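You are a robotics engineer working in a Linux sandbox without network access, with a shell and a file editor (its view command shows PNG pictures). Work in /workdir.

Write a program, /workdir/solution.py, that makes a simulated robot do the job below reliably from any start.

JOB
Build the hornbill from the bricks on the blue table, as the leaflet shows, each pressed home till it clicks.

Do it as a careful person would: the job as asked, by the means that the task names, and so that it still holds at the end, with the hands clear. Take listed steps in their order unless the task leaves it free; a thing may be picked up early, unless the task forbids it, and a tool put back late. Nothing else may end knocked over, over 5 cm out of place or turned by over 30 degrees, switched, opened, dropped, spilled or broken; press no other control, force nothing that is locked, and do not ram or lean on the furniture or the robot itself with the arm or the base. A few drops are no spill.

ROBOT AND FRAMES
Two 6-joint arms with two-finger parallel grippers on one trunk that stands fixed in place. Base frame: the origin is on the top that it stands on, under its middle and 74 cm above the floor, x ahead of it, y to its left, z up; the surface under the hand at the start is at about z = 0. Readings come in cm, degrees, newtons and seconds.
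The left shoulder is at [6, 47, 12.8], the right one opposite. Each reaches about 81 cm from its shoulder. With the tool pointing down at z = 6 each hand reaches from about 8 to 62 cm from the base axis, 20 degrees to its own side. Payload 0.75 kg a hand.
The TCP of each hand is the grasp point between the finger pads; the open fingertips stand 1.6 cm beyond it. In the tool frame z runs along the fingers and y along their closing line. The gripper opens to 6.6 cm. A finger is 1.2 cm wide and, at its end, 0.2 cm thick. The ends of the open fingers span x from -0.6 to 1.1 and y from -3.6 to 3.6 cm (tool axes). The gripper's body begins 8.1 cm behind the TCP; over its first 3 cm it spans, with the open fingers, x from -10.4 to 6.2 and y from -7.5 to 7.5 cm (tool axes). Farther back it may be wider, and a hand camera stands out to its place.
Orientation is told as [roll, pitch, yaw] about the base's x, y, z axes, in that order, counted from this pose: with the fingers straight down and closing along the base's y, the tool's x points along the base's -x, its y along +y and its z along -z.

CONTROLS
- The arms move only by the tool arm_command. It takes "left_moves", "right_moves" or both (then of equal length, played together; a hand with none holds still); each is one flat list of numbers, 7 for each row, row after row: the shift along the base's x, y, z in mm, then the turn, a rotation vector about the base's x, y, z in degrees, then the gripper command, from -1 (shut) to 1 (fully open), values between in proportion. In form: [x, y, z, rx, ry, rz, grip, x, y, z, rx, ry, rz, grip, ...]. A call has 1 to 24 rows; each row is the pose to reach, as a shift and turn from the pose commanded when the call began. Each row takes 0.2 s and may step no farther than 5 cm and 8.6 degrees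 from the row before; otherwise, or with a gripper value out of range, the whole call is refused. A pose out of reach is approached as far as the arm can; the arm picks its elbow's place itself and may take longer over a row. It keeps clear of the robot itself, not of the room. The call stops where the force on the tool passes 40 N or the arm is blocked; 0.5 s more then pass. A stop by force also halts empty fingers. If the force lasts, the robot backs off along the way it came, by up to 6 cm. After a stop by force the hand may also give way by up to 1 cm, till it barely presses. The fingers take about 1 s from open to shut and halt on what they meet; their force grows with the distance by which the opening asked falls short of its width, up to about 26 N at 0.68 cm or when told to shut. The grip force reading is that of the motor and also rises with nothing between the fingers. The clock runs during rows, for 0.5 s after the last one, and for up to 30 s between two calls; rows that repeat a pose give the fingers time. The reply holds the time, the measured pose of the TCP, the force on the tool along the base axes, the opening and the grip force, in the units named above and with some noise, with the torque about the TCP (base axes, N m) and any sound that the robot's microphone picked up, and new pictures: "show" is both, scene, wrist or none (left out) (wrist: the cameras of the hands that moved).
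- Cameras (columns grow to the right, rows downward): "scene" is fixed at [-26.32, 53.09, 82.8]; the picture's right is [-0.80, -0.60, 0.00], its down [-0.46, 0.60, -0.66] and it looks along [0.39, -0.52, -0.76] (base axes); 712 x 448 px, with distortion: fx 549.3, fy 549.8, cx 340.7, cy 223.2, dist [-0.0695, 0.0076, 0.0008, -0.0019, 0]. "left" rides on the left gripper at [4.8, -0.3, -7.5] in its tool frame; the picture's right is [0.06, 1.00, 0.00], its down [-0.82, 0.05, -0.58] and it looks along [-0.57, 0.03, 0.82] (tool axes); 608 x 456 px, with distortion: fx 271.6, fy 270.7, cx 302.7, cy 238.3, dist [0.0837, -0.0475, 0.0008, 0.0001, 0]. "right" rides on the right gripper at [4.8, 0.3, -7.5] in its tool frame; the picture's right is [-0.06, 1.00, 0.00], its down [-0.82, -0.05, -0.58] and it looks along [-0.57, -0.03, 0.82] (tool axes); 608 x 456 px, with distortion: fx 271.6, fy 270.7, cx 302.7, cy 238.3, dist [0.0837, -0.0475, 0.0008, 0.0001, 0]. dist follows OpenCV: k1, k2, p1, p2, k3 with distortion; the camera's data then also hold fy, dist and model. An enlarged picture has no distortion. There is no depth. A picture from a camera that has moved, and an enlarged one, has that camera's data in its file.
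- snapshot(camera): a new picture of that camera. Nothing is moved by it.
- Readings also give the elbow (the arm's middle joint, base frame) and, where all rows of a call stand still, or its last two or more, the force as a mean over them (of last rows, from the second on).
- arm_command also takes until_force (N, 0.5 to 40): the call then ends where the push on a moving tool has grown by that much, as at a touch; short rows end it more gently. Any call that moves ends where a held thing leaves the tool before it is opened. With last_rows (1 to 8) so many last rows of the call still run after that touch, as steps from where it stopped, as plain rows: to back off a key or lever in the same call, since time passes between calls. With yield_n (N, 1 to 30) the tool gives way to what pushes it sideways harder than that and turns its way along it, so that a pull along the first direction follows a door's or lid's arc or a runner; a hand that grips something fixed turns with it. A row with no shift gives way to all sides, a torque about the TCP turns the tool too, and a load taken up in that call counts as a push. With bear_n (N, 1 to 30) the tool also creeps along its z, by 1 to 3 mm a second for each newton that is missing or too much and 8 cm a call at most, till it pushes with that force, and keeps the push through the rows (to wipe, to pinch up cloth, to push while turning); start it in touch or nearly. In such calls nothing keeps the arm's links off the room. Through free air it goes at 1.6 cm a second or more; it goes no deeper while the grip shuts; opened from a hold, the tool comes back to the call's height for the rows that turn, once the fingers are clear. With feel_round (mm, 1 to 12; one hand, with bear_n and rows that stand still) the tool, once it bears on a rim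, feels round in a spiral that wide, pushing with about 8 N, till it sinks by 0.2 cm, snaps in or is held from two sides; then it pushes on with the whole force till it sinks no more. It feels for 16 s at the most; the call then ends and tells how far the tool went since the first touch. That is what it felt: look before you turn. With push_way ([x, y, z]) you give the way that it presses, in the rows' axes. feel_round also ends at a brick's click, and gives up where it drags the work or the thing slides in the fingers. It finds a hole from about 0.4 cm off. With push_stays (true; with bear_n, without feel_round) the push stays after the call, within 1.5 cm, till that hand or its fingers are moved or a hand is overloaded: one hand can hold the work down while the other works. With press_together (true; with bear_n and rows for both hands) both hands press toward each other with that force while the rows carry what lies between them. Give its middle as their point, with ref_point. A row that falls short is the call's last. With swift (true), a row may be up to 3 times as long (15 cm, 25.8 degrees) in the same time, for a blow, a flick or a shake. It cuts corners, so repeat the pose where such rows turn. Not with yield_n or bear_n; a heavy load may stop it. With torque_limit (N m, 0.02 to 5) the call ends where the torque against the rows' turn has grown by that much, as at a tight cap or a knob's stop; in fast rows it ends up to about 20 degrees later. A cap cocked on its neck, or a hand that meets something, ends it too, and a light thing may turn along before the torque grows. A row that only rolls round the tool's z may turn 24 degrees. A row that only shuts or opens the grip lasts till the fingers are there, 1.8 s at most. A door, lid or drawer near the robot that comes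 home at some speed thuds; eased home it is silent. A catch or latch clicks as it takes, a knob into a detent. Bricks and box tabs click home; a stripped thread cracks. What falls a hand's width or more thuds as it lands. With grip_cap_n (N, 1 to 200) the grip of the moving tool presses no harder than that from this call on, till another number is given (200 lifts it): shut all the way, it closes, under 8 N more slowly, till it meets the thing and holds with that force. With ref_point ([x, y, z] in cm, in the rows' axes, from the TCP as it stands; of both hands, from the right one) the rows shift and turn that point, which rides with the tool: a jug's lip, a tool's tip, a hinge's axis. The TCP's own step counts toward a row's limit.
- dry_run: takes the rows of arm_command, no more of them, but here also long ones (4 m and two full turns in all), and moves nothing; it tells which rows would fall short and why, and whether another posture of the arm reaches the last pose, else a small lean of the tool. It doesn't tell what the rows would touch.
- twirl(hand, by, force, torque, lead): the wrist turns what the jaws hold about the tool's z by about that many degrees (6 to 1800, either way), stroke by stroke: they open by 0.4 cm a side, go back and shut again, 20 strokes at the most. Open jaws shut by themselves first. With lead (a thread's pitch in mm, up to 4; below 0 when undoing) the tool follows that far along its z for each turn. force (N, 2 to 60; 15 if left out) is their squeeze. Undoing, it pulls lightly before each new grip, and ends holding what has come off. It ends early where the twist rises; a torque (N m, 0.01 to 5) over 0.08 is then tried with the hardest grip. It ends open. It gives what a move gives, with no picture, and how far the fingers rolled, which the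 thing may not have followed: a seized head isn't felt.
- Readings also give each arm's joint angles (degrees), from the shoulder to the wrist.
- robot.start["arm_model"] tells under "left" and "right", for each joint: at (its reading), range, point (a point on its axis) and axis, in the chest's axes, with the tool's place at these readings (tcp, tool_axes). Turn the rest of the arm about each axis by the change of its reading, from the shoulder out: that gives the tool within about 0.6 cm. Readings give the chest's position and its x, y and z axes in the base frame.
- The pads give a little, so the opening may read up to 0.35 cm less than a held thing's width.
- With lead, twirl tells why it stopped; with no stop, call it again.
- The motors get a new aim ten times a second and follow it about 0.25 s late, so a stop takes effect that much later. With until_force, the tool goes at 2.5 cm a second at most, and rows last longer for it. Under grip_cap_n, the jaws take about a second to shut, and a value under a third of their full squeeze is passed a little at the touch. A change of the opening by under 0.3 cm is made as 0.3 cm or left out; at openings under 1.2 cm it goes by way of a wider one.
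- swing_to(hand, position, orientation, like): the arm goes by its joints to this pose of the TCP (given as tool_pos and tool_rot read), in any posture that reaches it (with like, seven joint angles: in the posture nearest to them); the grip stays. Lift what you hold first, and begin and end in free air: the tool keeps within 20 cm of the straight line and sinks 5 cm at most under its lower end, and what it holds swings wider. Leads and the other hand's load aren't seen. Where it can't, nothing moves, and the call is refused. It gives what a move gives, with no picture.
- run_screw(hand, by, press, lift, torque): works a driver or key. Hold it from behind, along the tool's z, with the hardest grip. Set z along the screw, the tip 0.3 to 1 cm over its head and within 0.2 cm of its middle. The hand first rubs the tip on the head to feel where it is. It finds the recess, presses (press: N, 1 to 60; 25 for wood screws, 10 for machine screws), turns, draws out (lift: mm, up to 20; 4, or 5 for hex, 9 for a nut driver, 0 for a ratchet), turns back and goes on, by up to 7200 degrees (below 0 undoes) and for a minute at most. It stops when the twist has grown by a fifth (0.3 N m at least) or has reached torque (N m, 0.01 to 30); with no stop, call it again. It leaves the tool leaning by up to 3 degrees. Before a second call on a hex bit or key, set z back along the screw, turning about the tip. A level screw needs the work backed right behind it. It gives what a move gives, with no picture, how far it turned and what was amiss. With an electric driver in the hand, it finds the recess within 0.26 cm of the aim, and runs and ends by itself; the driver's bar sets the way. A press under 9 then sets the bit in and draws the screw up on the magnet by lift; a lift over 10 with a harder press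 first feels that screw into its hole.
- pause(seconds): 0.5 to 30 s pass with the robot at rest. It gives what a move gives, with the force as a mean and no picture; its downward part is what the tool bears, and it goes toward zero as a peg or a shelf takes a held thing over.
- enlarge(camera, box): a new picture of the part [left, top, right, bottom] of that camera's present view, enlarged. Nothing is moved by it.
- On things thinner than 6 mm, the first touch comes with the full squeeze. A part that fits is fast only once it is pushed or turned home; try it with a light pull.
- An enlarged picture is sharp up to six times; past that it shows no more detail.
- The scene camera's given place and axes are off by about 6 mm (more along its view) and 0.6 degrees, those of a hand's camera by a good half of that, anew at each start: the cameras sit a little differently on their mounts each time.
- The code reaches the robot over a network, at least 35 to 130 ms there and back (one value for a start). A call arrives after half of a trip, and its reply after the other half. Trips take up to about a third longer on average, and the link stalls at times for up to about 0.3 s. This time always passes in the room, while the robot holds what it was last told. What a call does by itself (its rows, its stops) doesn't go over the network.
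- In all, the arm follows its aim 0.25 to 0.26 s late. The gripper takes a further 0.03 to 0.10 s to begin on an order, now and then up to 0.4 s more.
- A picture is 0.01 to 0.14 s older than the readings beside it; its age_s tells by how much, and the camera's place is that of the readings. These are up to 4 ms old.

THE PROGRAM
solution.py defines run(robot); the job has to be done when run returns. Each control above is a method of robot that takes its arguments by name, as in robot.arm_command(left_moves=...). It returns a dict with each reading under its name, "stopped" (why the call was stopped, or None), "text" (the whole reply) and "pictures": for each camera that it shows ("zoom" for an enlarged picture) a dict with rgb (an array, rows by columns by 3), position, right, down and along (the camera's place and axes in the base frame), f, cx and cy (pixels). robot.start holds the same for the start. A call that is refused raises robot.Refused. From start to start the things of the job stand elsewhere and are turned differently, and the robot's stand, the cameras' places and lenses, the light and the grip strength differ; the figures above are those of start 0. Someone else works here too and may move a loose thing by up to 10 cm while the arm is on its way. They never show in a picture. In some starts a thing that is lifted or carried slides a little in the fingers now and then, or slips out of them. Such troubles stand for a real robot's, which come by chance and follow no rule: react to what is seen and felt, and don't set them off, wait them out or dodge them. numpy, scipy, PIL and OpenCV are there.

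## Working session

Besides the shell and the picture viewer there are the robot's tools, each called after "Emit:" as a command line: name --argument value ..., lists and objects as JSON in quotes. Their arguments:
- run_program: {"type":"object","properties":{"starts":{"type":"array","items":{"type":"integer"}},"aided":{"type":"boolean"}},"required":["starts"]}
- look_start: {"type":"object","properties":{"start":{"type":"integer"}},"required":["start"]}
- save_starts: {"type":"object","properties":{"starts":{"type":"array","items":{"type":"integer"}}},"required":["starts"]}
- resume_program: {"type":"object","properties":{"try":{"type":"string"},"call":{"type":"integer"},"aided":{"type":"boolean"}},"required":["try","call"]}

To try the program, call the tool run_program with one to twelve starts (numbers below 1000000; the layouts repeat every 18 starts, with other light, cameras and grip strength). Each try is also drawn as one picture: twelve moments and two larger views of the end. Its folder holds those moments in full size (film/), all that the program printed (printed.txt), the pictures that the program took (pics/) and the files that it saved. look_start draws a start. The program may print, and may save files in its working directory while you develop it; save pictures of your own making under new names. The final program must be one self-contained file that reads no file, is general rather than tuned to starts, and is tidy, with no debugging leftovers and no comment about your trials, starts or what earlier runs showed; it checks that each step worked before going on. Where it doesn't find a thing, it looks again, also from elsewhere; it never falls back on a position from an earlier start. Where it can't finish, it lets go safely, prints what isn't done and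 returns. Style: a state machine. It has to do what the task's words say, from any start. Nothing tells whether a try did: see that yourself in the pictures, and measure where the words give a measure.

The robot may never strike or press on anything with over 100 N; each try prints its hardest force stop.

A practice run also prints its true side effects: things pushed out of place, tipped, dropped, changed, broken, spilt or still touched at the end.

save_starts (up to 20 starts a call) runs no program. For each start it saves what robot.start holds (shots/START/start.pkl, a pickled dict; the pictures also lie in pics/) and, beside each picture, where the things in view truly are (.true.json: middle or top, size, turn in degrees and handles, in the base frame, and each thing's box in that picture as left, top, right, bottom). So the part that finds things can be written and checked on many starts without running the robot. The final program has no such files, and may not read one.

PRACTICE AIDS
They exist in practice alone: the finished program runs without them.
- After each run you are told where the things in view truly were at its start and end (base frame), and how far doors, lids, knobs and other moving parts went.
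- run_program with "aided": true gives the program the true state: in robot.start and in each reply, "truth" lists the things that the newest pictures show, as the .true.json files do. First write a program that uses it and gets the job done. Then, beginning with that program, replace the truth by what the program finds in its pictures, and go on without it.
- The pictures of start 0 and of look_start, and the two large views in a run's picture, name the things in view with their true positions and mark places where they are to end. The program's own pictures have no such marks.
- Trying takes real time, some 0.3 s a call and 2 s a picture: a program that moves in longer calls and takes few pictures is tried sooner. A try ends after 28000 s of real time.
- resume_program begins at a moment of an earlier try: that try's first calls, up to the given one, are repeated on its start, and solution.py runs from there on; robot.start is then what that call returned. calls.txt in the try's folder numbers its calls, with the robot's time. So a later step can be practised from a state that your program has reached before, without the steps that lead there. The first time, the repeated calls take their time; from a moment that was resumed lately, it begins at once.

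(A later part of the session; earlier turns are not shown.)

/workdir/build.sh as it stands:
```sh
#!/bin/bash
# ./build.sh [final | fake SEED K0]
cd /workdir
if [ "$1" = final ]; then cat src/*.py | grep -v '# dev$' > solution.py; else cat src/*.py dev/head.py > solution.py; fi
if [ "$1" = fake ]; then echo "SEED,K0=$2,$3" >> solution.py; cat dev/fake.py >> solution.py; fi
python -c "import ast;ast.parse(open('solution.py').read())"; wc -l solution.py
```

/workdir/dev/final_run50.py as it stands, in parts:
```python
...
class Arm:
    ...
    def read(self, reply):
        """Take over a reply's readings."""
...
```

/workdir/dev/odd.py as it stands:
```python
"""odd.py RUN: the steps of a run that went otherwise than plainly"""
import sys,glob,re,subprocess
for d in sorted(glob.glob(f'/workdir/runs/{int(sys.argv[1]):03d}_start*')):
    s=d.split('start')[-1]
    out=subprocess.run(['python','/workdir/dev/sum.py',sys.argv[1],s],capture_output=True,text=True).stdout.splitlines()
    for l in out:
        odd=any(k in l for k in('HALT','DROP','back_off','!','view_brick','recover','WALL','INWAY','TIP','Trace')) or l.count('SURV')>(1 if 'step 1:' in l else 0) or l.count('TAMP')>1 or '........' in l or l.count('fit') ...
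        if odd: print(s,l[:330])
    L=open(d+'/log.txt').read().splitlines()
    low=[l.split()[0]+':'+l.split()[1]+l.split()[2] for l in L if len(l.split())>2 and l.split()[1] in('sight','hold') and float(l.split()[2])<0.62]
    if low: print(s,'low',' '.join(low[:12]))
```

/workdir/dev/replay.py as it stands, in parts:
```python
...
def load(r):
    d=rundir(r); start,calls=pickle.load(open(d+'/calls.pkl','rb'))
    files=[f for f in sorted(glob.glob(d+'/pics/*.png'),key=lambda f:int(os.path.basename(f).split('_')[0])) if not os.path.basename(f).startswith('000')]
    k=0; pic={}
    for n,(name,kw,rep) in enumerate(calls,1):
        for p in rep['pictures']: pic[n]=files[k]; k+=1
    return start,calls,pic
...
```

Emit:
run_program --starts '[200,204,207,208]' --aided false

```text
start 200: the program ran to its end; ended at 783 s after 534 calls; force stops 0; side effects: none; picture: runs/051_start200/film.png
truly, at the start (base frame, cm): green base plate middle [16.0, 3.5, 0.5], turned -17.0 degrees; brown two-by-four brick middle [36.9, -30.4, 1.2], turned 65.0 degrees; white two-by-two sloped brick middle [28.5, 4.2, 1.2], turned 105.0 degrees; white two-by-three brick middle [4.4, -11.1, 1.2], turned 144.0 degrees; black two-by-two sloped brick middle [27.3, 18.8, 1.2], turned 77.0 degrees; black two-by-two brick middle [33.1, 13.9, 1.2], turned -66.0 degrees; black two-by-two sloped brick middle [27.4, -4.6, 1.2], turned 38.0 degrees; black two-by-two brick middle [34.5, -10.5, 1.2], turned -108.0 degrees; yellow two-by-three sloped brick middle [18.7, -21.2, 1.2], turned 89.0 degrees; red two-by-two sloped brick middle [9.3, 19.7, 1.2], turned 140.0 degrees; leaflet middle [53.6, -14.6, 13.3], turned -91.0 degrees
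truly, at the end (base frame, cm): green base plate middle [14.9, 2.8, 0.5], turned -15.0 degrees; brown two-by-four brick middle [14.9, 2.8, 1.8], turned -15.0 degrees; white two-by-two sloped brick middle [19.5, 1.5, 1.8], turned -15.0 degrees; white two-by-three brick middle [14.1, 3.0, 3.7], turned 165.0 degrees; black two-by-two sloped brick middle [16.5, 2.4, 5.7], turned -15.0 degrees; black two-by-two brick middle [14.9, 2.8, 7.6], turned -105.0 degrees; black two-by-two sloped brick middle [18.0, 1.9, 3.7], turned -15.0 degrees; black two-by-two brick middle [13.4, 3.2, 5.7], turned -15.0 degrees; yellow two-by-three sloped brick middle [11.0, 3.8, 7.6], turned 165.0 degrees; red two-by-two sloped brick middle [13.4, 3.2, 9.5], turned -15.0 degrees
The hornbill is built.
real 1272 cpu 157 strokes 53 halts 1

start 204: the program ran to its end; ended at 677 s after 471 calls; force stops 0; side effects: none; picture: runs/051_start204/film.png
truly, at the start (base frame, cm): green base plate middle [29.8, -4.7, 0.5], turned -10.0 degrees; brown two-by-four brick middle [22.2, -36.5, 1.2], turned 127.0 degrees; white two-by-two sloped brick middle [34.4, -16.2, 1.2], turned 95.0 degrees; white two-by-three brick middle [26.3, -21.0, 1.2], turned -166.0 degrees; black two-by-two sloped brick middle [27.8, 26.4, 1.2], turned 126.0 degrees; black two-by-two brick middle [24.4, 7.9, 1.2], turned -43.0 degrees; black two-by-two sloped brick middle [15.6, -6.8, 1.2], turned 20.0 degrees; black two-by-two brick middle [17.9, 2.3, 1.2], turned 107.0 degrees; yellow two-by-three sloped brick middle [13.7, -26.9, 1.2], turned -11.0 degrees; red two-by-two sloped brick middle [8.6, -10.8, 1.2], turned -117.0 degrees; leaflet middle [53.6, -11.5, 13.3], turned -99.0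 degrees
truly, at the end (base frame, cm): green base plate middle [27.9, -8.0, 0.5], turned -7.0 degrees; brown two-by-four brick middle [27.9, -8.0, 1.8], turned 173.0 degrees; white two-by-two sloped brick middle [32.6, -8.6, 1.8], turned -7.0 degrees; white two-by-three brick middle [27.1, -7.9, 3.7], turned -7.0 degrees; black two-by-two sloped brick middle [29.5, -8.2, 5.7], turned -7.0 degrees; black two-by-two brick middle [27.9, -8.0, 7.6], turned -97.0 degrees; black two-by-two sloped brick middle [31.1, -8.4, 3.7], turned -7.0 degrees; black two-by-two brick middle [26.3, -7.8, 5.7], turned -97.0 degrees; yellow two-by-three sloped brick middle [23.9, -7.5, 7.6], turned 173.0 degrees; red two-by-two sloped brick middle [26.3, -7.8, 9.5], turned -7.0 degrees
The hornbill is built.
real 1040 cpu 104 strokes 37 halts 0

start 207: the program ran to its end; ended at 755 s after 543 calls; force stops 3, the hardest at 42 N; side effects: none; picture: runs/051_start207/film.png
truly, at the start (base frame, cm): green base plate middle [39.3, -6.1, 0.5], turned 123.0 degrees; brown two-by-four brick middle [23.3, -19.8, 1.2], turned 108.0 degrees; white two-by-two sloped brick middle [17.4, -0.4, 1.2], turned -141.0 degrees; white two-by-three brick middle [40.1, -23.0, 1.2], turned 174.0 degrees; black two-by-two sloped brick middle [19.1, 8.4, 1.2], turned -75.0 degrees; black two-by-two brick middle [26.2, 12.7, 1.2], turned 8.0 degrees; black two-by-two sloped brick middle [27.2, -3.1, 1.2], turned -95.0 degrees; black two-by-two brick middle [18.3, -29.1, 1.2], turned -126.0 degrees; yellow two-by-three sloped brick middle [28.8, 2.4, 1.2], turned 178.0 degrees; red two-by-two sloped brick middle [32.6, 25.1, 1.2], turned 73.0 degrees; leaflet middle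 [62.2, 6.5, 13.3], turned -92.0 degrees
truly, at the end (base frame, cm): green base plate middle [36.1, -9.7, 0.5], turned 128.0 degrees; brown two-by-four brick middle [36.1, -9.7, 1.8], turned 128.0 degrees; white two-by-two sloped brick middle [39.0, -13.5, 1.8], turned -52.0 degrees; white two-by-three brick middle [35.6, -9.1, 3.7], turned 128.0 degrees; black two-by-two brick middle [36.1, -9.7, 7.6], turned -52.0 degrees; black two-by-two sloped brick middle [38.0, -12.2, 3.7], turned -52.0 degrees; yellow two-by-three sloped brick middle [33.6, -6.6, 7.6], turned 128.0 degrees; red two-by-two sloped brick middle [35.1, -8.4, 9.5], turned -52.0 degrees
The hornbill is built.
real 1190 cpu 105 strokes 44 halts 0

start 208: the program ran to its end; ended at 1029 s after 683 calls; force stops 1, the hardest at 40 N; side effects: none; picture: runs/051_start208/film.png
truly, at the start (base frame, cm): green base plate middle [19.1, -8.2, 0.5], turned 20.0 degrees; brown two-by-four brick middle [19.5, -29.4, 1.2], turned 45.0 degrees; white two-by-two sloped brick middle [29.1, 2.8, 1.2], turned -97.0 degrees; white two-by-three brick middle [38.6, 0.1, 1.2], turned -76.0 degrees; black two-by-two sloped brick middle [32.3, 24.2, 1.2], turned 45.0 degrees; black two-by-two brick middle [24.4, 43.4, 1.2], turned -76.0 degrees; black two-by-two sloped brick middle [29.7, 9.1, 1.2], turned 31.0 degrees; black two-by-two brick middle [21.6, 15.0, 1.2], turned -44.0 degrees; yellow two-by-three sloped brick middle [16.6, 1.7, 1.2], turned -174.0 degrees; red two-by-two sloped brick middle [24.5, 27.6, 1.2], turned -41.0 degrees; leaflet middle [58.0, 10.0, 13.3], turned -85.0 degrees
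truly, at the end (base frame, cm): green base plate middle [18.6, -10.3, 0.5], turned 21.0 degrees; brown two-by-four brick middle [18.6, -10.3, 1.8], turned 21.0 degrees; white two-by-two sloped brick middle [14.1, -12.0, 1.8], turned -159.0 degrees; white two-by-three brick middle [19.3, -10.0, 3.7], turned -159.0 degrees; black two-by-two sloped brick middle [17.1, -10.9, 5.7], turned -159.0 degrees; black two-by-two brick middle [18.6, -10.3, 7.6], turned 111.0 degrees; black two-by-two sloped brick middle [15.6, -11.4, 3.7], turned -159.0 degrees; black two-by-two brick middle [20.1, -9.7, 5.7], turned -69.0 degrees; yellow two-by-three sloped brick middle [22.3, -8.8, 7.6], turned 21.0 degrees; red two-by-two sloped brick middle [20.1, -9.7, 9.5], turned -159.0 degrees
The hornbill is built.
real 1585 cpu 122 strokes 43 halts 0
```

```bash
cd /workdir && ./build.sh final >/dev/null; python dev/odd.py 51; for s in 207 208; do echo == $s; python - <<EOF
import pickle
c=pickle.load(open('runs/051_start$s/calls.pkl','rb'))
print(type(c),len(c))
for i,x in enumerate(c):
    r=x[-1] if isinstance(x,(tuple,list)) else x
    if isinstance(r,dict) and r.get('stopped'): print(i+1,r['stopped'][:150],r.get('heard'))
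EOF
done; grep -n "push" runs/051_start207/log.txt | cut -c1-120 | head -90
```

```text
200 [0] step 1: prep SURV@7 <bro2x4b/R 0.80> vm app gr fit.......... pr click25. H0.76/-0.32 TAMP@159 click30 H0.76/-0.40
200 [168] step 2: <whi2x2s/L 3.51> vm app gr fit........ pr click15. H0.77/0.17 TAMP@216 click30 H0.76/0.08
200 [225] step 3: <whi2x3b/R 1.10> vm app gr fit HALT@247(there is no clear way) REC@247 fit....... pr click20. H0.79/0.07 TAMP@271 click30 H0.80/0.03
200 low 192:hold0.54 195:hold0.59 472:hold0.58
204 low 101:hold0.58 139:hold0.59 295:hold0.60 389:sight0.16 418:hold0.61
207 [445] step 9: <red2x2s/L 4.80> app gr PUT@462 <red2x2s/R 1.91> app gr fit.... pr click15 ! pop@500. ! pop@502 H0.81/-0.12 NOCLICK TAMP@504 H0.84/-0.47 NOCLICK TAMP@516 H0.81/-0.36 NOCLICK TAMP@528 H0.83/-0.38 NOCLICK
208 low 162:hold0.61 229:sight0.04
== 207
<class 'tuple'> 2
== 208
<class 'tuple'> 2
84:  96   push 10 [-2.40 -0.70 7.80] 0.32 
85:  97   push 15 [-0.50 0.20 14.60] 0.30 
86:  98   push 20 [-2.30 -1.80 18.70] 0.29 
88:  99   push 25 [-1.50 -0.30 20.00] -0.00 click
98: 110   push 30 [1.50 0.90 28.30] -0.02 click
134: 139   push 10 [1.30 0.40 9.00] 0.29 
136: 140   push 15 [0.90 0.70 13.40] 0.02 click
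145: 150   push 30 [-2.60 -2.90 26.00] 0.03 click
190: 184   push 10 [0.80 1.40 8.60] 0.30 
191: 185   push 15 [1.90 3.80 14.70] 0.28 
193: 186   push 20 [-0.30 0.60 15.60] 0.01 click
202: 196   push 30 [0.10 1.70 27.70] 0.04 click
235: 222   push 10 [0.30 -1.40 6.60] 0.16 
236: 223   push 15 [2.10 2.80 9.50] 0.01 
282: 258   push 10 [2.00 3.70 9.40] 0.05 
292: 268   push 30 [0.10 1.50 27.80] -0.06 click
346: 322   push 10 [0.10 0.60 8.30] 0.10 
356: 332   push 30 [2.90 2.70 27.80] -0.08 click
419: 392   push 10 [1.80 1.90 9.10] 0.21 
421: 393   push 15 [-1.60 -0.30 9.50] -0.05 click
430: 403   push 30 [-1.20 -1.60 24.60] 0.01 click
467: 431   push 10 [-1.40 -1.80 6.10] -0.00 click
476: 441   push 30 [-1.80 -2.10 26.00] 0.01 click
533: 498   push 10 [1.60 0.70 8.80] 0.20 
535: 499   push 15 [-0.20 0.20 10.80] 0.02 click
547: 509   push 30 [-2.60 -3.70 25.10] -0.00 
548: 510   push 35 [-2.40 -4.80 27.00] -0.00 
549: 511   push 38 [0.10 0.50 37.10] -0.00 
555: 521   push 30 [2.50 3.90 29.70] 0.00 
556: 522   push 35 [-1.20 -1.20 32.20] 0.00 
557: 523   push 38 [-2.90 -3.40 35.10] 0.00 
563: 533   push 30 [-2.40 -2.40 22.80] -0.00 
564: 534   push 35 [0.80 -0.10 32.50] -0.00 
565: 535   push 38 [2.10 1.80 37.70] -0.00 
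```

```bash
cd /workdir && sed -n 520,580p runs/051_start207/log.txt | cut -c1-220; cat dev/head.py
```

```text
 491   sight 0.83 [0.11 -0.13 0.15 -0.13 -0.09 -0.09]
 491   MISS [-2.15 0.43 42.62] [-1.62 -2.35 -0.68] F [5.30 7.30 0.80] lag [0.06 1.33 3.88]
 491 learn green base plate [-0.01 0.09 -0.00] lean [1.21 -0.50 0.00] -0.06
 493   hold 0.90 [-0.00 -0.00 -0.01 0.02 -0.07 -0.01] [-0.21 0.00 0.72]
 493   sight 0.84 [-0.01 0.01 -0.09 0.30 0.31 0.20]
 493   MISS [-0.89 1.49 10.99] [0.77 -0.25 0.07] F [0.60 0.80 1.80] lag [1.00 1.12 1.12]
 495   hold 0.93 [0.00 0.00 -0.00 -0.14 -0.02 -0.02] [-0.21 0.00 0.72]
 495   sight 0.83 [0.02 0.06 0.01 -0.08 -0.03 -0.33]
 495   MISS [-0.15 -0.58 4.04] [0.52 -0.18 -0.18] F [2.70 3.50 10.30] lag [-0.44 0.58 2.08]
 497   hold 0.93 [0.00 0.00 -0.00 -0.05 0.01 0.00] [-0.21 0.00 0.72]
 497   sight 0.85 [-0.07 0.06 -0.00 -0.00 -0.05 0.18]
 497   MISS [0.22 0.14 2.90] [-0.26 -0.14 0.04] F [1.70 0.60 6.90] lag [-0.62 0.53 0.84]
 497 state press right 8
 498   push 10 [1.60 0.70 8.80] 0.20 
 499    >> ['heard: click']
 499   push 15 [-0.20 0.20 10.80] 0.02 click
 500    >> ['heard: pop']
 501   hold 0.92 [-0.02 -0.00 0.01 0.04 -0.34 0.10] [-0.23 0.00 0.73]
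 501   sight 0.84 [-0.10 -0.20 0.01 -0.02 -0.04 0.33]
 501   MISS [0.46 0.06 0.02] [-0.81 -0.75 0.02] F [-2.80 -2.70 2.50] lag [-1.18 -1.96 0.09]
 501 state release right 8
 502    >> ['heard: pop']
 503 state inspect right 8
 504   sight 0.81 [-0.02 -0.02 -0.02 -0.12 0.19 -0.17]
 504   HOME 0.81 [0.42 0.13 -0.12] [-0.57 -0.58 0.14] False
 504 state tamp right 8
 509    >> ['heard: click']
 509   push 30 [-2.60 -3.70 25.10] -0.00 
 510   push 35 [-2.40 -4.80 27.00] -0.00 
 511   push 38 [0.10 0.50 37.10] -0.00 
 512    >> ['stopped in row 6 (right hand): the force on the tool passed its limit at 40 N (the readings are from after the stop); the commanded pose is now the measured one']
 515 state inspect right 8
 516   sight 0.82 [-0.01 -0.10 0.02 -0.06 0.04 -0.06]
 516   HOME 0.84 [0.45 0.11 -0.47] [0.01 -1.04 -0.02] False
 516 state tamp right 8
 521   push 30 [2.50 3.90 29.70] 0.00 
 522   push 35 [-1.20 -1.20 32.20] 0.00 
 523   push 38 [-2.90 -3.40 35.10] 0.00 
 524    >> ['stopped in row 5 (right hand): the force on the tool passed its limit at 42 N (the readings are from after the stop); the commanded pose is now the measured one']
 527 state inspect right 8
 528   sight 0.82 [-0.02 -0.01 -0.02 0.10 -0.12 0.24]
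 528   HOME 0.81 [0.41 0.09 -0.36] [0.01 -0.96 -0.05] False
 528 state tamp right 8
 533   push 30 [-2.40 -2.40 22.80] -0.00 
 534   push 35 [0.80 -0.10 32.50] -0.00 
 535   push 38 [2.10 1.80 37.70] -0.00 
 536    >> ['stopped in row 6 (right hand): the force on the tool passed its limit at 40 N (the readings are from after the stop); the commanded pose is now the measured one']
 539 state inspect right 8
 540   sight 0.82 [-0.15 -0.14 0.00 0.02 0.00 0.42]
 540   HOME 0.83 [0.41 0.12 -0.38] [0.10 -0.99 -0.14] False
 540 state choose right 9

# ---- dev only
import pickle as _pk, traceback as _tb, time as _time
_LOG=[]; _CALLS=[]; _T0=_time.time()
def note(*a):
    def f(x):
        if isinstance(x,np.ndarray): return '['+' '.join(f'{v:.2f}' for v in x.ravel())+']'
        if isinstance(x,(float,np.floating)): return f'{x:.2f}'
        return str(x)
    _LOG.append(f'{len(_CALLS):4d} '+' '.join(f(x) for x in a))
class _Rec:
    def __init__(s,r): s.r=r; s.start=r.start; s.Refused=r.Refused
    def __getattr__(s,n):
        def call(**k):
            rep=getattr(s.r,n)(**k); c=dict(rep); c['pictures']={p:{a:b for a,b in d.items() if a!='rgb'} for p,d in rep.get('pictures',{}).items()}
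            _CALLS.append((n,k,c))
            if n=='arm_command':
                e=[l for l in rep['text'].split('\n') if not l.startswith(('left_','right_','chest','time','stops so','left joints allow','right joints allow'))]
                if e: note('   >>',e)
            return rep
        return call
_run=run
def run(robot):
    try: _run(_Rec(robot))
    except Exception: _LOG.append(_tb.format_exc()); print(_tb.format_exc()[-600:])
    finally:
        open('log.txt','w').write('\n'.join(_LOG)+'\n'); _pk.dump((robot.start,_CALLS),open('calls.pkl','wb'))
        print('real',round(_time.time()-_T0),'cpu',round(_time.process_time()),'strokes',sum('MISS' in l for l in _LOG),'halts',sum('HALT' in l for l in _LOG))
```

```bash
cd /workdir && ls runs | cut -d_ -f1 | uniq -c | tail -25 | tr '\n' ' '; echo; grep -ho "heard: [^']*" runs/*/log.txt | sort | uniq -c; grep -c "heard: pop" runs/0{3,4,5}*/log.txt | grep -v ":0"
```

```text
      1 027       1 028       8 029      12 030       1 031       1 032      10 033      12 034       1 035      10 036      10 037       1 038      12 039       1 040       1 041      12 042      10 043      12 044       1 045       1 046      12 047      12 048       1 049      12 050       4 051 
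   1461 heard: click
      6 heard: click, pop
      3 heard: click, pop, click
     60 heard: pop
     11 heard: pop, click
      1 heard: pop, click, click
      3 heard: pop, pop
      1 heard: pop, pop, click
     20 heard: thud
runs/030_start104/log.txt:1
runs/030_start106/log.txt:2
runs/030_start107/log.txt:1
runs/030_start108/log.txt:1
runs/033_start11/log.txt:1
runs/033_start6/log.txt:2
runs/034_start117/log.txt:1
runs/034_start122/log.txt:1
runs/036_start128/log.txt:1
runs/036_start131/log.txt:1
runs/036_start132/log.txt:7
runs/036_start133/log.txt:1
runs/036_start134/log.txt:4
runs/036_start135/log.txt:1
runs/036_start136/log.txt:2
runs/036_start137/log.txt:1
runs/037_start129/log.txt:1
runs/037_start132/log.txt:1
runs/037_start139/log.txt:2
runs/037_start140/log.txt:1
runs/038_start129/log.txt:1
runs/039_start147/log.txt:1
runs/039_start149/log.txt:1
runs/039_start150/log.txt:1
runs/039_start153/log.txt:1
runs/042_start159/log.txt:1
runs/043_start129/log.txt:1
runs/043_start138/log.txt:1
runs/043_start148/log.txt:1
runs/044_start169/log.txt:1
runs/044_start171/log.txt:1
runs/044_start172/log.txt:1
runs/044_start174/log.txt:1
runs/044_start176/log.txt:1
runs/047_start180/log.txt:1
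runs/047_start187/log.txt:2
runs/048_start180/log.txt:1
runs/048_start185/log.txt:1
runs/048_start194/log.txt:1
runs/048_start196/log.txt:1
runs/051_start207/log.txt:2
```

```bash
cd /workdir && cat > dev/pops.py <<'EOF'
"""pops.py LO: per step, the sounds heard, for steps with other than one click"""
import sys,glob,re,collections
lo=int(sys.argv[1]); tot=collections.Counter()
for d in sorted(glob.glob('/workdir/runs/*_start*')):
    if int(d.split('/')[-1][:3])<lo: continue
    try: L=open(d+'/log.txt').read().splitlines()
    except OSError: continue
    step=0; state=''; ev=collections.defaultdict(list); lastpush=''
    for l in L:
        w=l.split()
        if len(w)>4 and w[1]=='state': state=w[2]; step=int(w[4])
        m=re.search(r"heard: ([^']*)",l)
        if m: ev[step].append((w[0],state,m.group(1)))
    for s,e in ev.items():
        sounds=[x for _,_,t in e for x in t.split(', ') if x!='thud']
        tot[(s+1,sounds.count('click')-sounds.count('pop'))]+=1
        if sounds!=['click']: print(d.split('/')[-1],'step',s+1,' | '.join(' '.join(x) for x in e))
print(sorted(tot.items()))
EOF
python dev/pops.py 33
```

```text
033_start11 step 7 638 press pop | 647 tamp click
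033_start11 step 8 791 press click, pop | 800 tamp click
033_start6 step 6 322 fit_on thud | 499 press pop | 508 tamp click
033_start6 step 9 732 fit_on thud | 806 release pop | 813 tamp click
033_start7 step 2 159 press click | 168 tamp click
034_start117 step 8 420 press click | 421 press pop | 429 tamp click
034_start122 step 7 371 press pop | 380 tamp click
036_start128 step 6 330 press click | 331 press pop | 340 tamp click
036_start131 step 9 797 press click | 800 release pop | 806 tamp click
036_start132 step 6 396 put_down pop, click | 407 put_down pop, click | 413 put_down pop, pop | 418 put_down click | 424 put_down pop, pop | 425 put_down click | 430 put_down pop, pop, click | 442 put_down pop, click | 447 put_down pop, click
036_start133 step 5 301 press click | 302 press pop | 310 tamp click
036_start134 step 5 342 put_down pop | 347 put_down click | 348 put_down pop | 358 put_down pop | 359 put_down pop
036_start135 step 2 96 press click | 97 press pop | 105 tamp click
036_start135 step 5 213 press click | 222 tamp click
036_start136 step 4 291 put_down pop | 327 put_down click | 406 tamp pop, click
036_start137 step 3 363 press click, pop | 372 tamp click, pop, click
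036_start137 step 5 503 press click | 504 press pop | 512 tamp click
036_start137 step 9 1094 press click, pop | 1102 tamp click
037_start129 step 4 225 press click | 226 press pop | 228 release click
037_start132 step 2 126 press click | 127 press pop | 135 tamp click
037_start139 step 4 200 release pop | 207 tamp click
037_start139 step 5 260 press click | 263 release pop | 269 tamp click
037_start140 step 7 663 press click | 666 release pop | 673 tamp click
038_start129 step 6 74 press pop | 83 tamp click
039_start145 step 6 396 tamp click, pop | 397 tamp click
039_start147 step 5 238 press click | 241 release pop | 247 tamp click
039_start148 step 7 393 press click, pop | 401 tamp click
039_start149 step 4 236 press click | 237 press pop | 245 tamp click
039_start150 step 5 226 press click | 229 release pop | 236 tamp click
039_start151 step 8 447 press click | 455 tamp click
039_start153 step 9 494 press pop | 503 tamp click
042_start159 step 7 415 press click | 418 release pop | 424 tamp click
043_start129 step 9 560 fit_on thud | 642 press click | 645 release pop | 651 tamp click
043_start138 step 4 370 press click | 373 release pop, click
043_start148 step 4 251 press click | 259 tamp pop, click
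044_start169 step 3 200 press click | 201 press pop | 210 tamp click
044_start171 step 9 527 press pop | 536 fit_on click | 539 press click
044_start172 step 8 500 press click | 501 press pop | 510 tamp click
044_start174 step 7 423 press click | 424 press pop | 432 tamp click
044_start176 step 7 462 press click | 465 release pop | 472 tamp click
047_start180 step 5 287 press click | 296 tamp click
047_start180 step 7 377 press click | 378 press pop, click
047_start185 step 9 564 tamp click, pop, click
047_start187 step 3 167 press click | 170 release pop | 177 tamp click
047_start187 step 8 425 press click | 428 release pop | 434 tamp click
048_start180 step 5 289 press click | 290 press pop | 299 tamp click
048_start185 step 9 513 press click | 516 release pop | 522 tamp click
048_start194 step 5 318 press click | 319 press pop | 328 tamp click
048_start196 step 8 493 press click | 494 press pop | 496 release click
051_start207 step 9 499 press click | 500 press pop | 502 release pop | 509 tamp click
[((1, 1), 116), ((2, 1), 115), ((2, 2), 1), ((3, 1), 116), ((4, 0), 2), ((4, 1), 114), ((5, -3), 1), ((5, 1), 113), ((5, 2), 2), ((6, -3), 1), ((6, 0), 2), ((6, 1), 108), ((7, 0), 2), ((7, 1), 106), ((8, 1), 105), ((8, 2), 1), ((9, 0), 3), ((9, 1), 102)]
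```

```bash
cd /workdir && show(){ echo "== $1"; awk -v a=$2 -v b=$3 '$1>=a && $1<=b' runs/$1/log.txt | grep -E "push|>>|MISS|HOME|state" | cut -c1-150; }; show 034_start122 366 388; show 039_start153 488 510; show 037_start139 192 214; show 044_start171 522 556; show 047_start180 283 303
```

```text
== 034_start122
 366   MISS [5.10 0.67 10.39] [0.39 -0.34 0.24] F [0.70 -0.60 2.60] lag [-4.94 -1.42 1.13]
 368   MISS [0.42 -0.04 2.88] [-0.33 -0.38 -0.14] F [0.50 0.50 4.30] lag [0.28 -0.20 0.67]
 368 state press left 6
 369   push 10 [1.20 -1.30 8.60] 0.21 
 370   push 15 [0.90 -1.80 10.80] -0.08 
 371    >> ['heard: pop']
 372   MISS [0.43 -0.11 -0.38] [-0.95 -0.42 -0.21] F [-0.50 0.10 3.40] lag [-1.29 1.28 -0.63]
 372 state release left 6
 374 state inspect left 6
 375   HOME 0.86 [0.15 0.07 -0.36] [-0.66 -0.07 -0.07] False
 375 state tamp left 6
 380    >> ['heard: click']
 380   push 30 [0.90 -0.50 26.30] -0.06 
 381   push 35 [0.50 -1.00 30.70] -0.07 
 382   push 38 [-0.80 -0.80 34.90] -0.08 
 383    >> ['stopped in row 6 (left hand): the force on the tool passed its limit at 40 N (the readings are from after the stop); the commanded pose i
 386 state inspect left 6
 387   HOME 0.85 [0.14 -0.09 -0.72] [-0.14 -0.07 -0.06] False
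 387 state tamp left 6
== 039_start153
 488   MISS [-0.54 0.31 3.88] [0.12 -0.08 -0.12] F [1.40 0.40 6.40] lag [-0.06 0.64 1.89]
 490   MISS [0.18 -0.10 4.23] [-0.16 0.31 -0.10] F [0.50 -0.30 2.50] lag [0.03 -0.04 2.30]
 490 state press right 8
 491   push 10 [2.60 3.20 12.00] 0.23 
 492   push 15 [1.40 2.30 10.30] 0.20 
 493   push 20 [0.00 -0.10 14.30] -0.02 
 494    >> ['heard: pop']
 495   MISS [0.47 -0.04 -0.00] [-0.55 -0.26 0.04] F [-0.60 -1.40 1.50] lag [-0.57 -0.83 -0.18]
 495 state release right 8
 497 state inspect right 8
 498   HOME 0.85 [0.40 0.11 -0.11] [-0.45 -0.34 0.26] False
 498 state tamp right 8
 503    >> ['heard: click']
 503   push 30 [-2.40 -2.20 27.90] -0.01 
 504   push 35 [-4.10 -6.90 29.50] -0.01 
 505   push 38 [-5.20 -8.30 31.00] -0.01 
 506    >> ['stopped in row 3 (right hand): the force on the tool passed its limit at 41 N (the readings are from after the stop); the commanded pose 
 509 state inspect right 8
 510   HOME 0.85 [0.40 0.07 -0.45] [0.04 -0.81 0.20] False
 510 state tamp right 8
== 037_start139
 193   MISS [8.09 -2.68 8.25] [-1.65 -0.98 -1.41] F [1.20 0.20 3.30] lag [-1.79 2.97 1.45]
 195   MISS [0.29 -0.03 3.09] [0.10 0.23 -0.04] F [0.60 1.30 5.90] lag [0.11 0.24 0.79]
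 195 state press right 3
 196   push 10 [-0.40 -0.60 9.70] 0.26 
 197   push 15 [-0.50 -0.40 11.40] 0.02 
 199   MISS [0.52 0.04 -0.32] [0.40 0.16 0.10] F [0.40 -0.50 4.10] lag [-0.63 -1.08 -0.01]
 199 state release right 3
 200    >> ['heard: pop']
 201 state inspect right 3
 202   HOME 0.92 [0.32 -0.05 -0.34] [0.19 0.04 -0.03] False
 202 state tamp right 3
 207    >> ['heard: click']
 207   push 30 [-1.00 -3.60 25.50] -0.03 
 208   push 35 [-1.50 -4.60 30.10] -0.03 
 209   push 38 [-3.50 -7.20 33.60] -0.04 
 210    >> ['stopped in row 5 (right hand): the force on the tool passed its limit at 42 N (the readings are from after the stop); the commanded pose 
 213 state inspect right 3
 214   HOME 0.88 [0.22 0.01 -0.26] [-0.05 -0.35 0.17] False
 214 state tamp right 3
== 044_start171
 522   MISS [-0.87 0.06 3.41] [-0.03 -0.28 -0.42] F [1.30 -0.90 8.00] lag [0.03 0.64 1.37]
 522 state press right 8
 523   push 10 [-0.90 -0.70 7.80] 0.35 
 524   push 15 [1.50 2.10 14.50] 0.34 
 525   push 20 [0.80 2.00 19.90] 0.33 
 526   push 25 [2.10 3.30 24.70] 0.32 
 527    >> ['heard: pop']
 528   MISS [-0.34 -0.12 3.28] [-0.20 -1.33 -0.23] F [0.70 2.80 4.50] lag [-0.79 -0.80 -0.21]
 528 state fit_on right 8
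 529   MISS [-0.37 -0.11 3.07] [-0.26 -1.18 -0.17] F [0.70 2.80 4.50] lag [-0.79 -0.80 -0.21]
 531   MISS [-1.53 2.71 4.04] [0.39 0.36 -0.57] F [1.70 1.20 5.40] lag [0.63 1.59 1.76]
 533   MISS [0.87 -1.16 3.73] [-0.00 -0.24 -0.31] F [2.80 1.50 8.80] lag [-0.31 -1.48 1.84]
 535   MISS [-0.52 -0.65 3.71] [0.13 -0.02 0.48] F [1.30 0.70 5.40] lag [-0.94 0.11 1.53]
 536    >> ['heard: click']
 537   MISS [0.17 0.02 2.89] [-0.13 0.09 0.07] F [1.60 -0.10 3.40] lag [-0.69 -0.14 1.21]
 537 state press right 8
 538   push 10 [0.80 0.50 7.00] 0.16 
 539    >> ['heard: click']
 539   push 15 [1.90 3.00 9.20] -0.08 click
 541   MISS [0.30 0.01 -0.94] [-0.41 -0.64 0.22] F [1.50 2.60 2.80] lag [-0.85 -1.60 -0.92]
 541 state release right 8
 543 state inspect right 8
 544   HOME 0.80 [0.43 0.08 -0.32] [-0.01 -0.62 0.17] True
 544 state tamp right 8
 549   push 30 [2.70 5.00 29.10] -0.00 click
 552 state inspect right 8
 553   HOME 0.80 [0.40 0.09 -0.68] [0.13 -0.75 0.10] True
 553 state choose right 9
== 047_start180
 283   MISS [1.81 0.59 3.65] [-0.19 0.04 0.15] F [1.20 0.40 8.60] lag [0.37 0.74 1.48]
 285   MISS [0.20 0.14 3.24] [0.04 0.04 0.16] F [0.90 1.20 2.10] lag [-0.60 -0.35 1.46]
 285 state press right 4
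 286   push 10 [1.60 4.80 8.50] 0.17 
 287    >> ['heard: click']
 287   push 15 [1.80 4.40 14.30] -0.04 click
 289   MISS [0.13 0.06 -0.31] [-0.09 0.38 0.49] F [0.00 2.10 3.70] lag [-0.54 -1.68 -0.44]
 289 state release right 4
 291 state inspect right 4
 292   HOME 0.70 [-0.03 -0.07 -0.37] [-0.45 0.49 0.36] True
 292 state tamp right 4
 296    >> ['heard: click']
 297   push 30 [0.20 2.80 29.80] 0.01 click
 300 state inspect right 4
 301   HOME 0.68 [-0.02 -0.05 -0.34] [-0.29 -0.02 0.37] True
 301 state choose right 5
```

```bash
cd /workdir && cat src/e_plan.py; awk '$1>=238 && $1<=252' runs/051_start200/log.txt | cut -c1-200
```

```text
# ----------------------------------------------------------------------------
# What stands where, and what room the hands have
# ----------------------------------------------------------------------------

GRIP_HEIGHT = 0.75        # of the fingertips over a brick's foot
CARRY_HEIGHT = 5.5        # of the fingertips over the table
LOOK_BACK, AIM_BACK = 8.0, 3.4            # the hand's distances from a brick for its first and second look
HOVER = 4.0               # of a brick over its seat
SPARE_REACH = 1.5         # nearer than this to full stretch an arm can't be relied on
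DETOUR = 4.0              # the strain that is worth putting a brick down to take it anew


class Thing:
    """A part on the table. seen_by is the arm that measured it from near by, if one has."""

    def __init__(self, kind, place, seen_by=None):
        self.kind, self.place, self.seen_by = kind, place, seen_by
        self.visits = 0                    # how often a hand has come to measure it

    def distance_to(self, point):
        return norm(self.place[:2, 3] - point[:2])


def standing(kind, place):
    """The brick as it stands after it is let go at this place, if it falls onto its foot."""
    own = place @ kind.rest
    return Thing(kind.upright, flat_pose(*own[:2, 3], yaw_of(turn_onto(own[:3, 2], UP) @ own[:3, :3])))


class Post:
    """An upright cylinder, for the parts of the robot that stand on the table."""

    def __init__(self, radius, top):
        self.radius, self.top = radius, top

    def distance(self, points):
        return np.maximum(np.hypot(points[..., 0], points[..., 1]) - self.radius, points[..., 2] - self.top)


def lattice(xs, ys, heights):
    return np.array([(x, y, -height) for x in xs for y in ys for height in heights], float)


def hand_points(gap):
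    """Points all over the hand, in the grip's frame."""
    fingers = [lattice(np.linspace(-0.53 - 0.36 * h, 0.53 + 0.14 * h, 3), gap / 2 + np.array([0, 0.2 + 0.55 * h]), [h])
               for h in (0, 0.8, 1.6, 2.4, 3.4, 4.4)]
    fingers.append(lattice((-3.0, -0.7, 1.6), gap / 2 + np.array([0.6, 2.2, 3.8]), (5.5, 7, 8.5)))
    fingers = np.concatenate(fingers)
    return np.concatenate([fingers, fingers * (1, -1, 1),
                           lattice((3.5, 6.0), (-1.5, 1.5), (7.8, 11)),                     # camera
                           lattice((-4, -0.5, 3), np.linspace(-7.6, 7.6, 7), (9.7, 13)),    # rail
                           lattice((-11, -7.5), (-3, 3), (11, 15, 19)),                     # bracket
                           lattice((-4, 4), (-4, 4), (16, 20, 25))])                        # wrist


HAND_BODY = hand_points(FULL_GAP)[hand_points(FULL_GAP)[:, 2] < -5]


def opening_for(kind, grip_on_brick):
    """The gap between the fingers with which they go down round a brick."""
    return min(FULL_GAP, np.ptp(kind.hull @ grip_on_brick[:3, 1]) + 2.0)


def backed(grip, distance):
    return grip @ pose(pos=(0, 0, -distance))


def hand_turn(yaw, pitch=0, roll=0):
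    """The hand's axes; a pitch above zero lowers its camera."""
    return turn([0, 0, yaw]) @ FINGERS_DOWN @ turn([0, -pitch, 0]) @ turn([roll, 0, 0])


def squared(kind, hold):
    """The pose that a brick takes as the fingers shut on it: square to them and in their middle."""
    axes = (hold @ kind.rest)[:3, :3]
    across = axes[:, np.argmax(np.abs(axes[1]))]
    hold = pose(turn_onto(across * np.sign(across[1]), (0, 1, 0))) @ hold
    span = carry(hold, kind.hull)[:, 1]
    return pose(pos=(0, -(span.min() + span.max()) / 2, 0)) @ hold


def setting_down(kind, hold):
    """How awkward it is to set a held brick down as upright as can be, and the grip's pose for it (at yaw 0).

    The long brick can't be gripped by its ends, so from its side it is first stood on one.
    """
    top, options = kind.rest[:3, 0 if kind.long > 3 and abs(kind.rest[2, 1]) > 0.5 else 2], []
    for pitch in range(-45, 69):
        grip = pose(hand_turn(0, pitch))
        leaning = angle_between((grip @ hold)[:3, :3] @ top, UP)
        foot = carry(grip @ hold, kind.hull)[:, 2].min()
        drop = max(0, foot + 1.0 - carry(grip, HAND_BODY)[:, 2].min())
        options.append((0.05 * max(0, leaning - 20) + 0.01 * leaning + 0.25 * drop, raised(grip, drop - foot)))
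    return min(options, key=lambda option: option[0])


def grips_on_tipped(kind):
    """A tipped brick is best taken with the hand pitched the other way, so that it can be stood up."""
    grips, on_side = [], abs(kind.rest[2, 1]) > 0.5
    for axis, across in enumerate(kind.rest[:3, :3].T):
        if abs(across[2]) > 0.65 or (axis == 0 and (kind.long > 3 or (kind.sloped and not on_side))):
            continue
        spot, deeper = kind.middle, 0.5
        if kind.sloped and axis != 1:      # only its foot and its row of studs give a hold
            spot, deeper = carry(kind.rest, (0, 0, 0.55) if axis == 0 else (kind.solid.studs[0, 0], 0, 1.17)), 0.2
        for side, pitch, roll in product((-90, 90), (-38, -25, -10, 10, 25, 38, 48), (0, -14, 14)):
            grip = pose(hand_turn(np.degrees(np.arctan2(across[1], across[0])) + side, pitch, roll), spot)
            grip = backed(grip, -np.clip(spot[2] - 0.9 - 0.02 * abs(roll), 0, deeper))
            righting = setting_down(kind, squared(kind, inverse(grip)))[0]
            grips.append((righting + 0.005 * abs(pitch) + 0.15 * abs(roll), grip))
    return grips


@cache
def grips_on(kind):
    """The ways to take a brick, as (awkwardness, pose of the grip in the brick's frame)."""
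    if kind.upright is not kind:
        return grips_on_tipped(kind)
    grips = []
    for yaw in (0, 180) if kind.long > 3 else (0, 90, 180, 270):
        endwise = yaw % 180 == 90 and kind.period != 90
        spot = (0, 0, 0.3 if kind.sloped else GRIP_HEIGHT) if endwise else (kind.grip, 0, GRIP_HEIGHT)
        for pitch, roll in product((0, -15, 15, -28, 28, -40, 40), (0,) if endwise else (0, -14, 14)):
            awkward = 0.04 * abs(pitch) + 1.5 * (abs(pitch) > 30) + 0.15 * abs(roll)
            awkward += endwise * (4.0 if kind.sloped else 1.0)
            grips.append((awkward, pose(hand_turn(yaw, pitch, roll), spot + 0.15 * UP * bool(roll))))
    return grips


def faces_camera(hold):
    """Whether a held brick has its +x end toward the hand's camera, and so hides more of its seat."""
    return hold[0, 0] > 0


def holds_for(step, hold):
    """A held brick's poses in the grip's frame, one for each way round that it can go onto its seat."""
    for twin in step.kind.twins():
        grip = inverse(hold @ twin)
        along, height = grip[0, 3] - step.kind.grip, grip[2, 3]
        least, most = (-0.4, 0.4 if step.kind.long == 3 else 0.55) if step.beside else (-0.6, 0.6)
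        square = abs(grip[1, 1]) > 0.99 and angle_between(grip[:3, 2], -UP) < 10
        if square and least < along < most and 0.35 < height < 1.3:
            yield hold @ twin


class Table:
    """What is known of the things on the table."""

    def __init__(self, arms):
        self.arms = arms
        self.bricks, self.model, self.leaflet = [], None, None
        self.built = 0
        self.refused = []                  # (arm, pose) to which no way was found
        self.posts = [(Post(4.5, 13), np.eye(4), 0.0), (Post(2.5, 99), np.eye(4), 0.0)]
        self.posts += [(Post(radius, top), flat_pose(*arm.shoulder[:2], 0), 0.0)
                       for arm in arms for radius, top in ((8.3, 13), (10.0, 0.5))]

    def obstacles(self, without=None, built=None):
        """Each as (shape, pose, margin). built below zero leaves the model out."""
        built = self.built if built is None else built
        found = self.posts + [(brick.kind.solid, brick.place @ brick.kind.rest, 0.25)
                              for brick in self.bricks if brick is not without]
        if self.leaflet is not None:
            found.append((LEAFLET, self.leaflet, 1.0))
        if self.model and built >= 0:
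            found += [(solid, self.model.place @ seat, 0.4) for solid, seat in MODELS[built].parts]
        return found

    def is_built_in(self, kind, place):
        """Whether a brick at this place would be inside the model: then it is one of the model's own."""
        middle = carry(inverse(self.model.place) @ place, kind.middle)
        return any(solid.distance(carry(inverse(seat), middle)) < 0.25 for solid, seat in self.model.kind.parts[1:])

    @staticmethod
    def room(grips, points, obstacles):
        """For each pose of the grip, the least room that these points of the hand have."""
        spots = points @ grips[:, :3, :3].transpose(0, 2, 1) + grips[:, None, :3, 3]
        room = np.full(len(grips), 9.0)
        for shape, place, margin in obstacles:
            near = np.linalg.norm(grips[:, :2, 3] - place[:2, 3], axis=1) < (45 if shape is LEAFLET else 28)
            if near.any():
                room[near] = np.minimum(room[near], shape.distance(carry(inverse(place), spots[near])).min(1) - margin)
        return room

    def strain(self, arm, grips, gap, obstacles):
        """How tight these poses are for the arm: 0 if they are easy, infinite if it can't take them."""
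        grips = np.array(grips)
        spare, wrist = arm.spare_reach(grips), abs(arm.stance(grips[0])[3])
        outward = grips[0, :2, 2] @ unit(grips[0, :2, 3] - arm.shoulder[:2])      # this straightens the wrist
        if spare < SPARE_REACH or wrist > WRIST_LIMIT or outward > 0.5 or carry(grips[0], HAND_BODY)[:, 2].min() < 0.5:
            return np.inf
        for other, goal in self.refused:
            if other is arm and np.abs((grips - goal) * (10, 10, 10, 1)).max((1, 2)).min() < 2:
                return np.inf
        room = self.room(grips, hand_points(gap), obstacles).min()
        if room < -1.0:
            return np.inf
        return 0.6 * max(0, 2 - room) + 5 * max(0, 0.2 - room) + 0.7 * max(0, 5 - spare) + 0.04 * max(0, wrist - 145)

    def seating(self, arm, step, hold):
        """The strain of putting a held brick onto its seat, and the hold that does it best."""
        options = [(np.inf, None)]
        for twin in holds_for(step, hold):
            grip = self.model.place @ step.seat @ inverse(twin)
            grips = [raised(grip, height) for height in (0, 2, HOVER)]
            poor_view = faces_camera(twin) * (5.0 if step.kind is YELLOW_SLOPE else 0 if step is STEPS[0] else 2.0)
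            options.append((self.strain(arm, grips, 4.4, self.obstacles(built=-1)) + poor_view, twin))
        return min(options, key=lambda option: option[0])

    def easiest_seating(self, step):
        """The least strain with which a step can be done at all, and the arm for it."""
        holds = [inverse(on_brick) for awkward, on_brick in grips_on(step.kind) if not awkward]
        return min(((self.seating(arm, step, hold)[0], arm) for arm in self.arms for hold in holds), key=lambda o: o[0])

    def pickings(self, brick, step=None, built=None, plain=False):
        """The ways to pick a brick up, as (cost, arm, grip); dearer if it can't go on to the step's seat."""
        obstacles, options = self.obstacles(brick, built), []
        least = min(self.easiest_seating(step)[0], 99) if step else 0
        for arm in self.arms:
            if brick.distance_to(arm.shoulder) > 70:
                continue
            for awkward, on_brick in grips_on(brick.kind):
                if plain and awkward > 0:
                    continue
                grip = brick.place @ on_brick
                grips = [backed(grip, distance) for distance in (0, 2, 4, 6, LOOK_BACK)]
                cost = awkward + self.strain(arm, grips, opening_for(brick.kind, on_brick), obstacles)
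                if step and cost < np.inf:
                    cost += min(DETOUR, self.seating(arm, step, inverse(on_brick))[0] - least)
                if cost < np.inf:
                    options.append((cost, arm, grip))
        return sorted(options, key=lambda option: option[0])

    def resting_grip(self, arm, kind, hold, taboo):
        """Where this arm can let go of a held brick so that it can be taken from there to its seat."""
        step = next(step for step in STEPS[self.built:] if step.kind is kind.upright)
        taker = self.easiest_seating(step)[1]
        spots = np.array([(x, y, 0) for x in np.arange(8, 52, 1.5) for y in np.arange(-42, 42.1, 1.5)])

        def beyond(point, distance):
            return np.linalg.norm(spots[:, :2] - point[:2], axis=1) - distance

        limits = [np.full(len(spots), 3.0 if kind.upright is kind else 6.0), beyond(np.zeros(2), 14),
                  beyond(self.model.place[:, 3], 11.5 if self.model.seen_by else 20)]
        limits += [beyond(brick.place[:, 3], 0.5 + kind.radius + brick.kind.radius) for brick in self.bricks]
        limits += [beyond(thing.place[:, 3], 4) for thing in taboo]
        limits += [-beyond(other.shoulder, 57) for other in (arm, taker)]
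        limits += [beyond(other.shoulder, 21) for other in self.arms]
        if self.leaflet is not None:
            limits.append(LEAFLET.distance(carry(inverse(self.leaflet), spots)) - 7)
        merit = np.min(limits, 0) - 0.02 * beyond(arm.pose[:, 3], 0) - 0.02 * beyond(self.model.place[:, 3], 0)
        obstacles, options, low = self.obstacles(), [(np.inf, None)], setting_down(kind, hold)[1]
        for _ in range(12):
            spot = spots[np.argmax(merit)]
            merit[beyond(spot, 2.5) < 0] = -np.inf
            for yaw in range(0, 360, 20):
                grip = flat_pose(*spot[:2], yaw) @ low
                grips = [grip, raised(grip, 2.5), *(backed(grip, distance) for distance in (2, 4, 6))]
                cost = self.strain(arm, grips, opening_for(kind, inverse(hold)), obstacles)
                cost += 0.002 * abs(arm.stance(grip)[3] - arm.stance(arm.pose)[3])
                cost += 3 * max(0, 0.5 - self.room(grip[None], carry(hold, kind.hull), obstacles)[0])
                if cost < options[0][0]:
                    onward = self.pickings(standing(kind, grip @ hold), step, STEPS.index(step), plain=True)
                    options.append((cost + (onward[0][0] if onward else 9), grip))
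                    options.sort(key=lambda option: option[0])
            if options[0][0] < 1.5:
                break
        note("spot cost", options[0][0])  # dev
        return options[0][1]

    def way(self, arm, goal, load=()):
        """Stances by which the arm gets to the goal with room to spare, with these points as its load."""
        a, b = arm.stance(arm.pose), arm.stance(goal)
        points, obstacles = np.concatenate([hand_points(arm.opening), np.reshape(load, (-1, 3))]), self.obstacles()

        def moved(stance, height, least=0, most=99):
            stance = np.r_[stance[0], np.clip(stance[1], least, most), max(stance[2], height), stance[3:]]
            return arm.within_reach(stance, SPARE_REACH)

        ways = [[]] if norm(goal[:3, 3] - arm.pose[:3, 3]) < 12 else []
        for height, radius in sorted(((h, r) for h in (CARRY_HEIGHT, 9, 13, 18, 24, 30) for r in (99, 44, 36, 28, 21)),
                                     key=lambda hr: 1.5 * hr[0] + max(0, a[1] - hr[1]) + max(0, b[1] - hr[1])):
            ways.append([moved(a, min(height, 13)), moved(a, height, 21, radius),
                         moved(b, height, 21, radius), moved(b, min(height, 13))])
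        tight = []
        for via in ways:
            grips = np.array([arm.pose] + arm.path([a, *via, b], 1.5, 10))
            if arm.spare_reach(grips[1:]) < min(SPARE_REACH, arm.spare_reach(grips[[0, -1]])) - 0.3:
                continue
            room, wanted = self.room(grips, points, obstacles), np.full(len(grips), 1.8)
            for end in (0, -1):
                from_end = np.linalg.norm(grips[:, :3, 3] - grips[end, :3, 3], axis=1)
                wanted = np.minimum(wanted, room[end] + 0.3 * from_end)
            lack, checks = (wanted - room).max(), grips[::-(len(grips) // 20 + 1)][::-1]
            if lack < 0.2 and arm.can_take(checks):
                return via
            if lack >= 0.2 and room.min() > min(0, room[0], room[-1]) - 0.5:
                tight.append((lack, via, checks))
        for _, via, checks in sorted(tight, key=lambda option: option[0])[:6]:
            if arm.can_take(checks):
                return via
        self.refused.append((arm, goal))
        raise Halted("there is no clear way")
 238 seen right white 2x3 brick [0.00 0.00 0.00] 0.83 [3.80 -10.79 -0.16] 145.62 0.23
 238 learn white 2x3 brick [-0.14 -0.17 -0.46] lean [-0.50 1.15 0.00] 0.24
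 238 state choose right 2
 239 plan white 2x3 brick right 0.22 [93.42 36.31 0.75 -127.80 0.00 0.00]  
 239 state grasp right 2
 242   sight 0.79 [0.10 -0.07 0.06 -0.05 -0.22 -0.11]
 242 learn white 2x3 brick [0.08 -0.06 -0.11] lean [-0.28 1.08 0.00] 0.18
 242   off [0.12 0.24 -3.47]
 244   sight 0.77 [0.03 0.01 0.01 0.06 -0.17 -0.10]
 244 learn white 2x3 brick [0.03 0.01 -0.10] lean [-0.11 1.13 0.00] 0.17
 244   off [0.12 -0.12 0.08]
 245   gap 3.04
 247   hold 0.70 [0.03 -0.00 -0.00 -0.25 -0.09 -0.77] [0.13 -0.01 0.64]
 247 state deliver right 2
 247 state fit_on right 2
 247 HALT there is no clear way
 247 state recover right 2
 248 state choose right 2
 248 state deliver right 2
 248 state fit_on right 2
 251   hold 0.74 [0.02 -0.00 -0.00 0.02 0.26 0.04] [0.12 -0.01 0.64]
 251   sight 0.74 [0.18 0.07 -0.02 0.32 0.71 0.07]
 251   MISS [5.28 -0.70 31.71] [0.38 -0.77 -0.19] F [0.60 0.40 2.00] lag [-2.12 2.33 -8.31]
 251 learn green base plate [0.08 -0.04 0.00] lean [-0.86 1.34 0.00] 0.17
```

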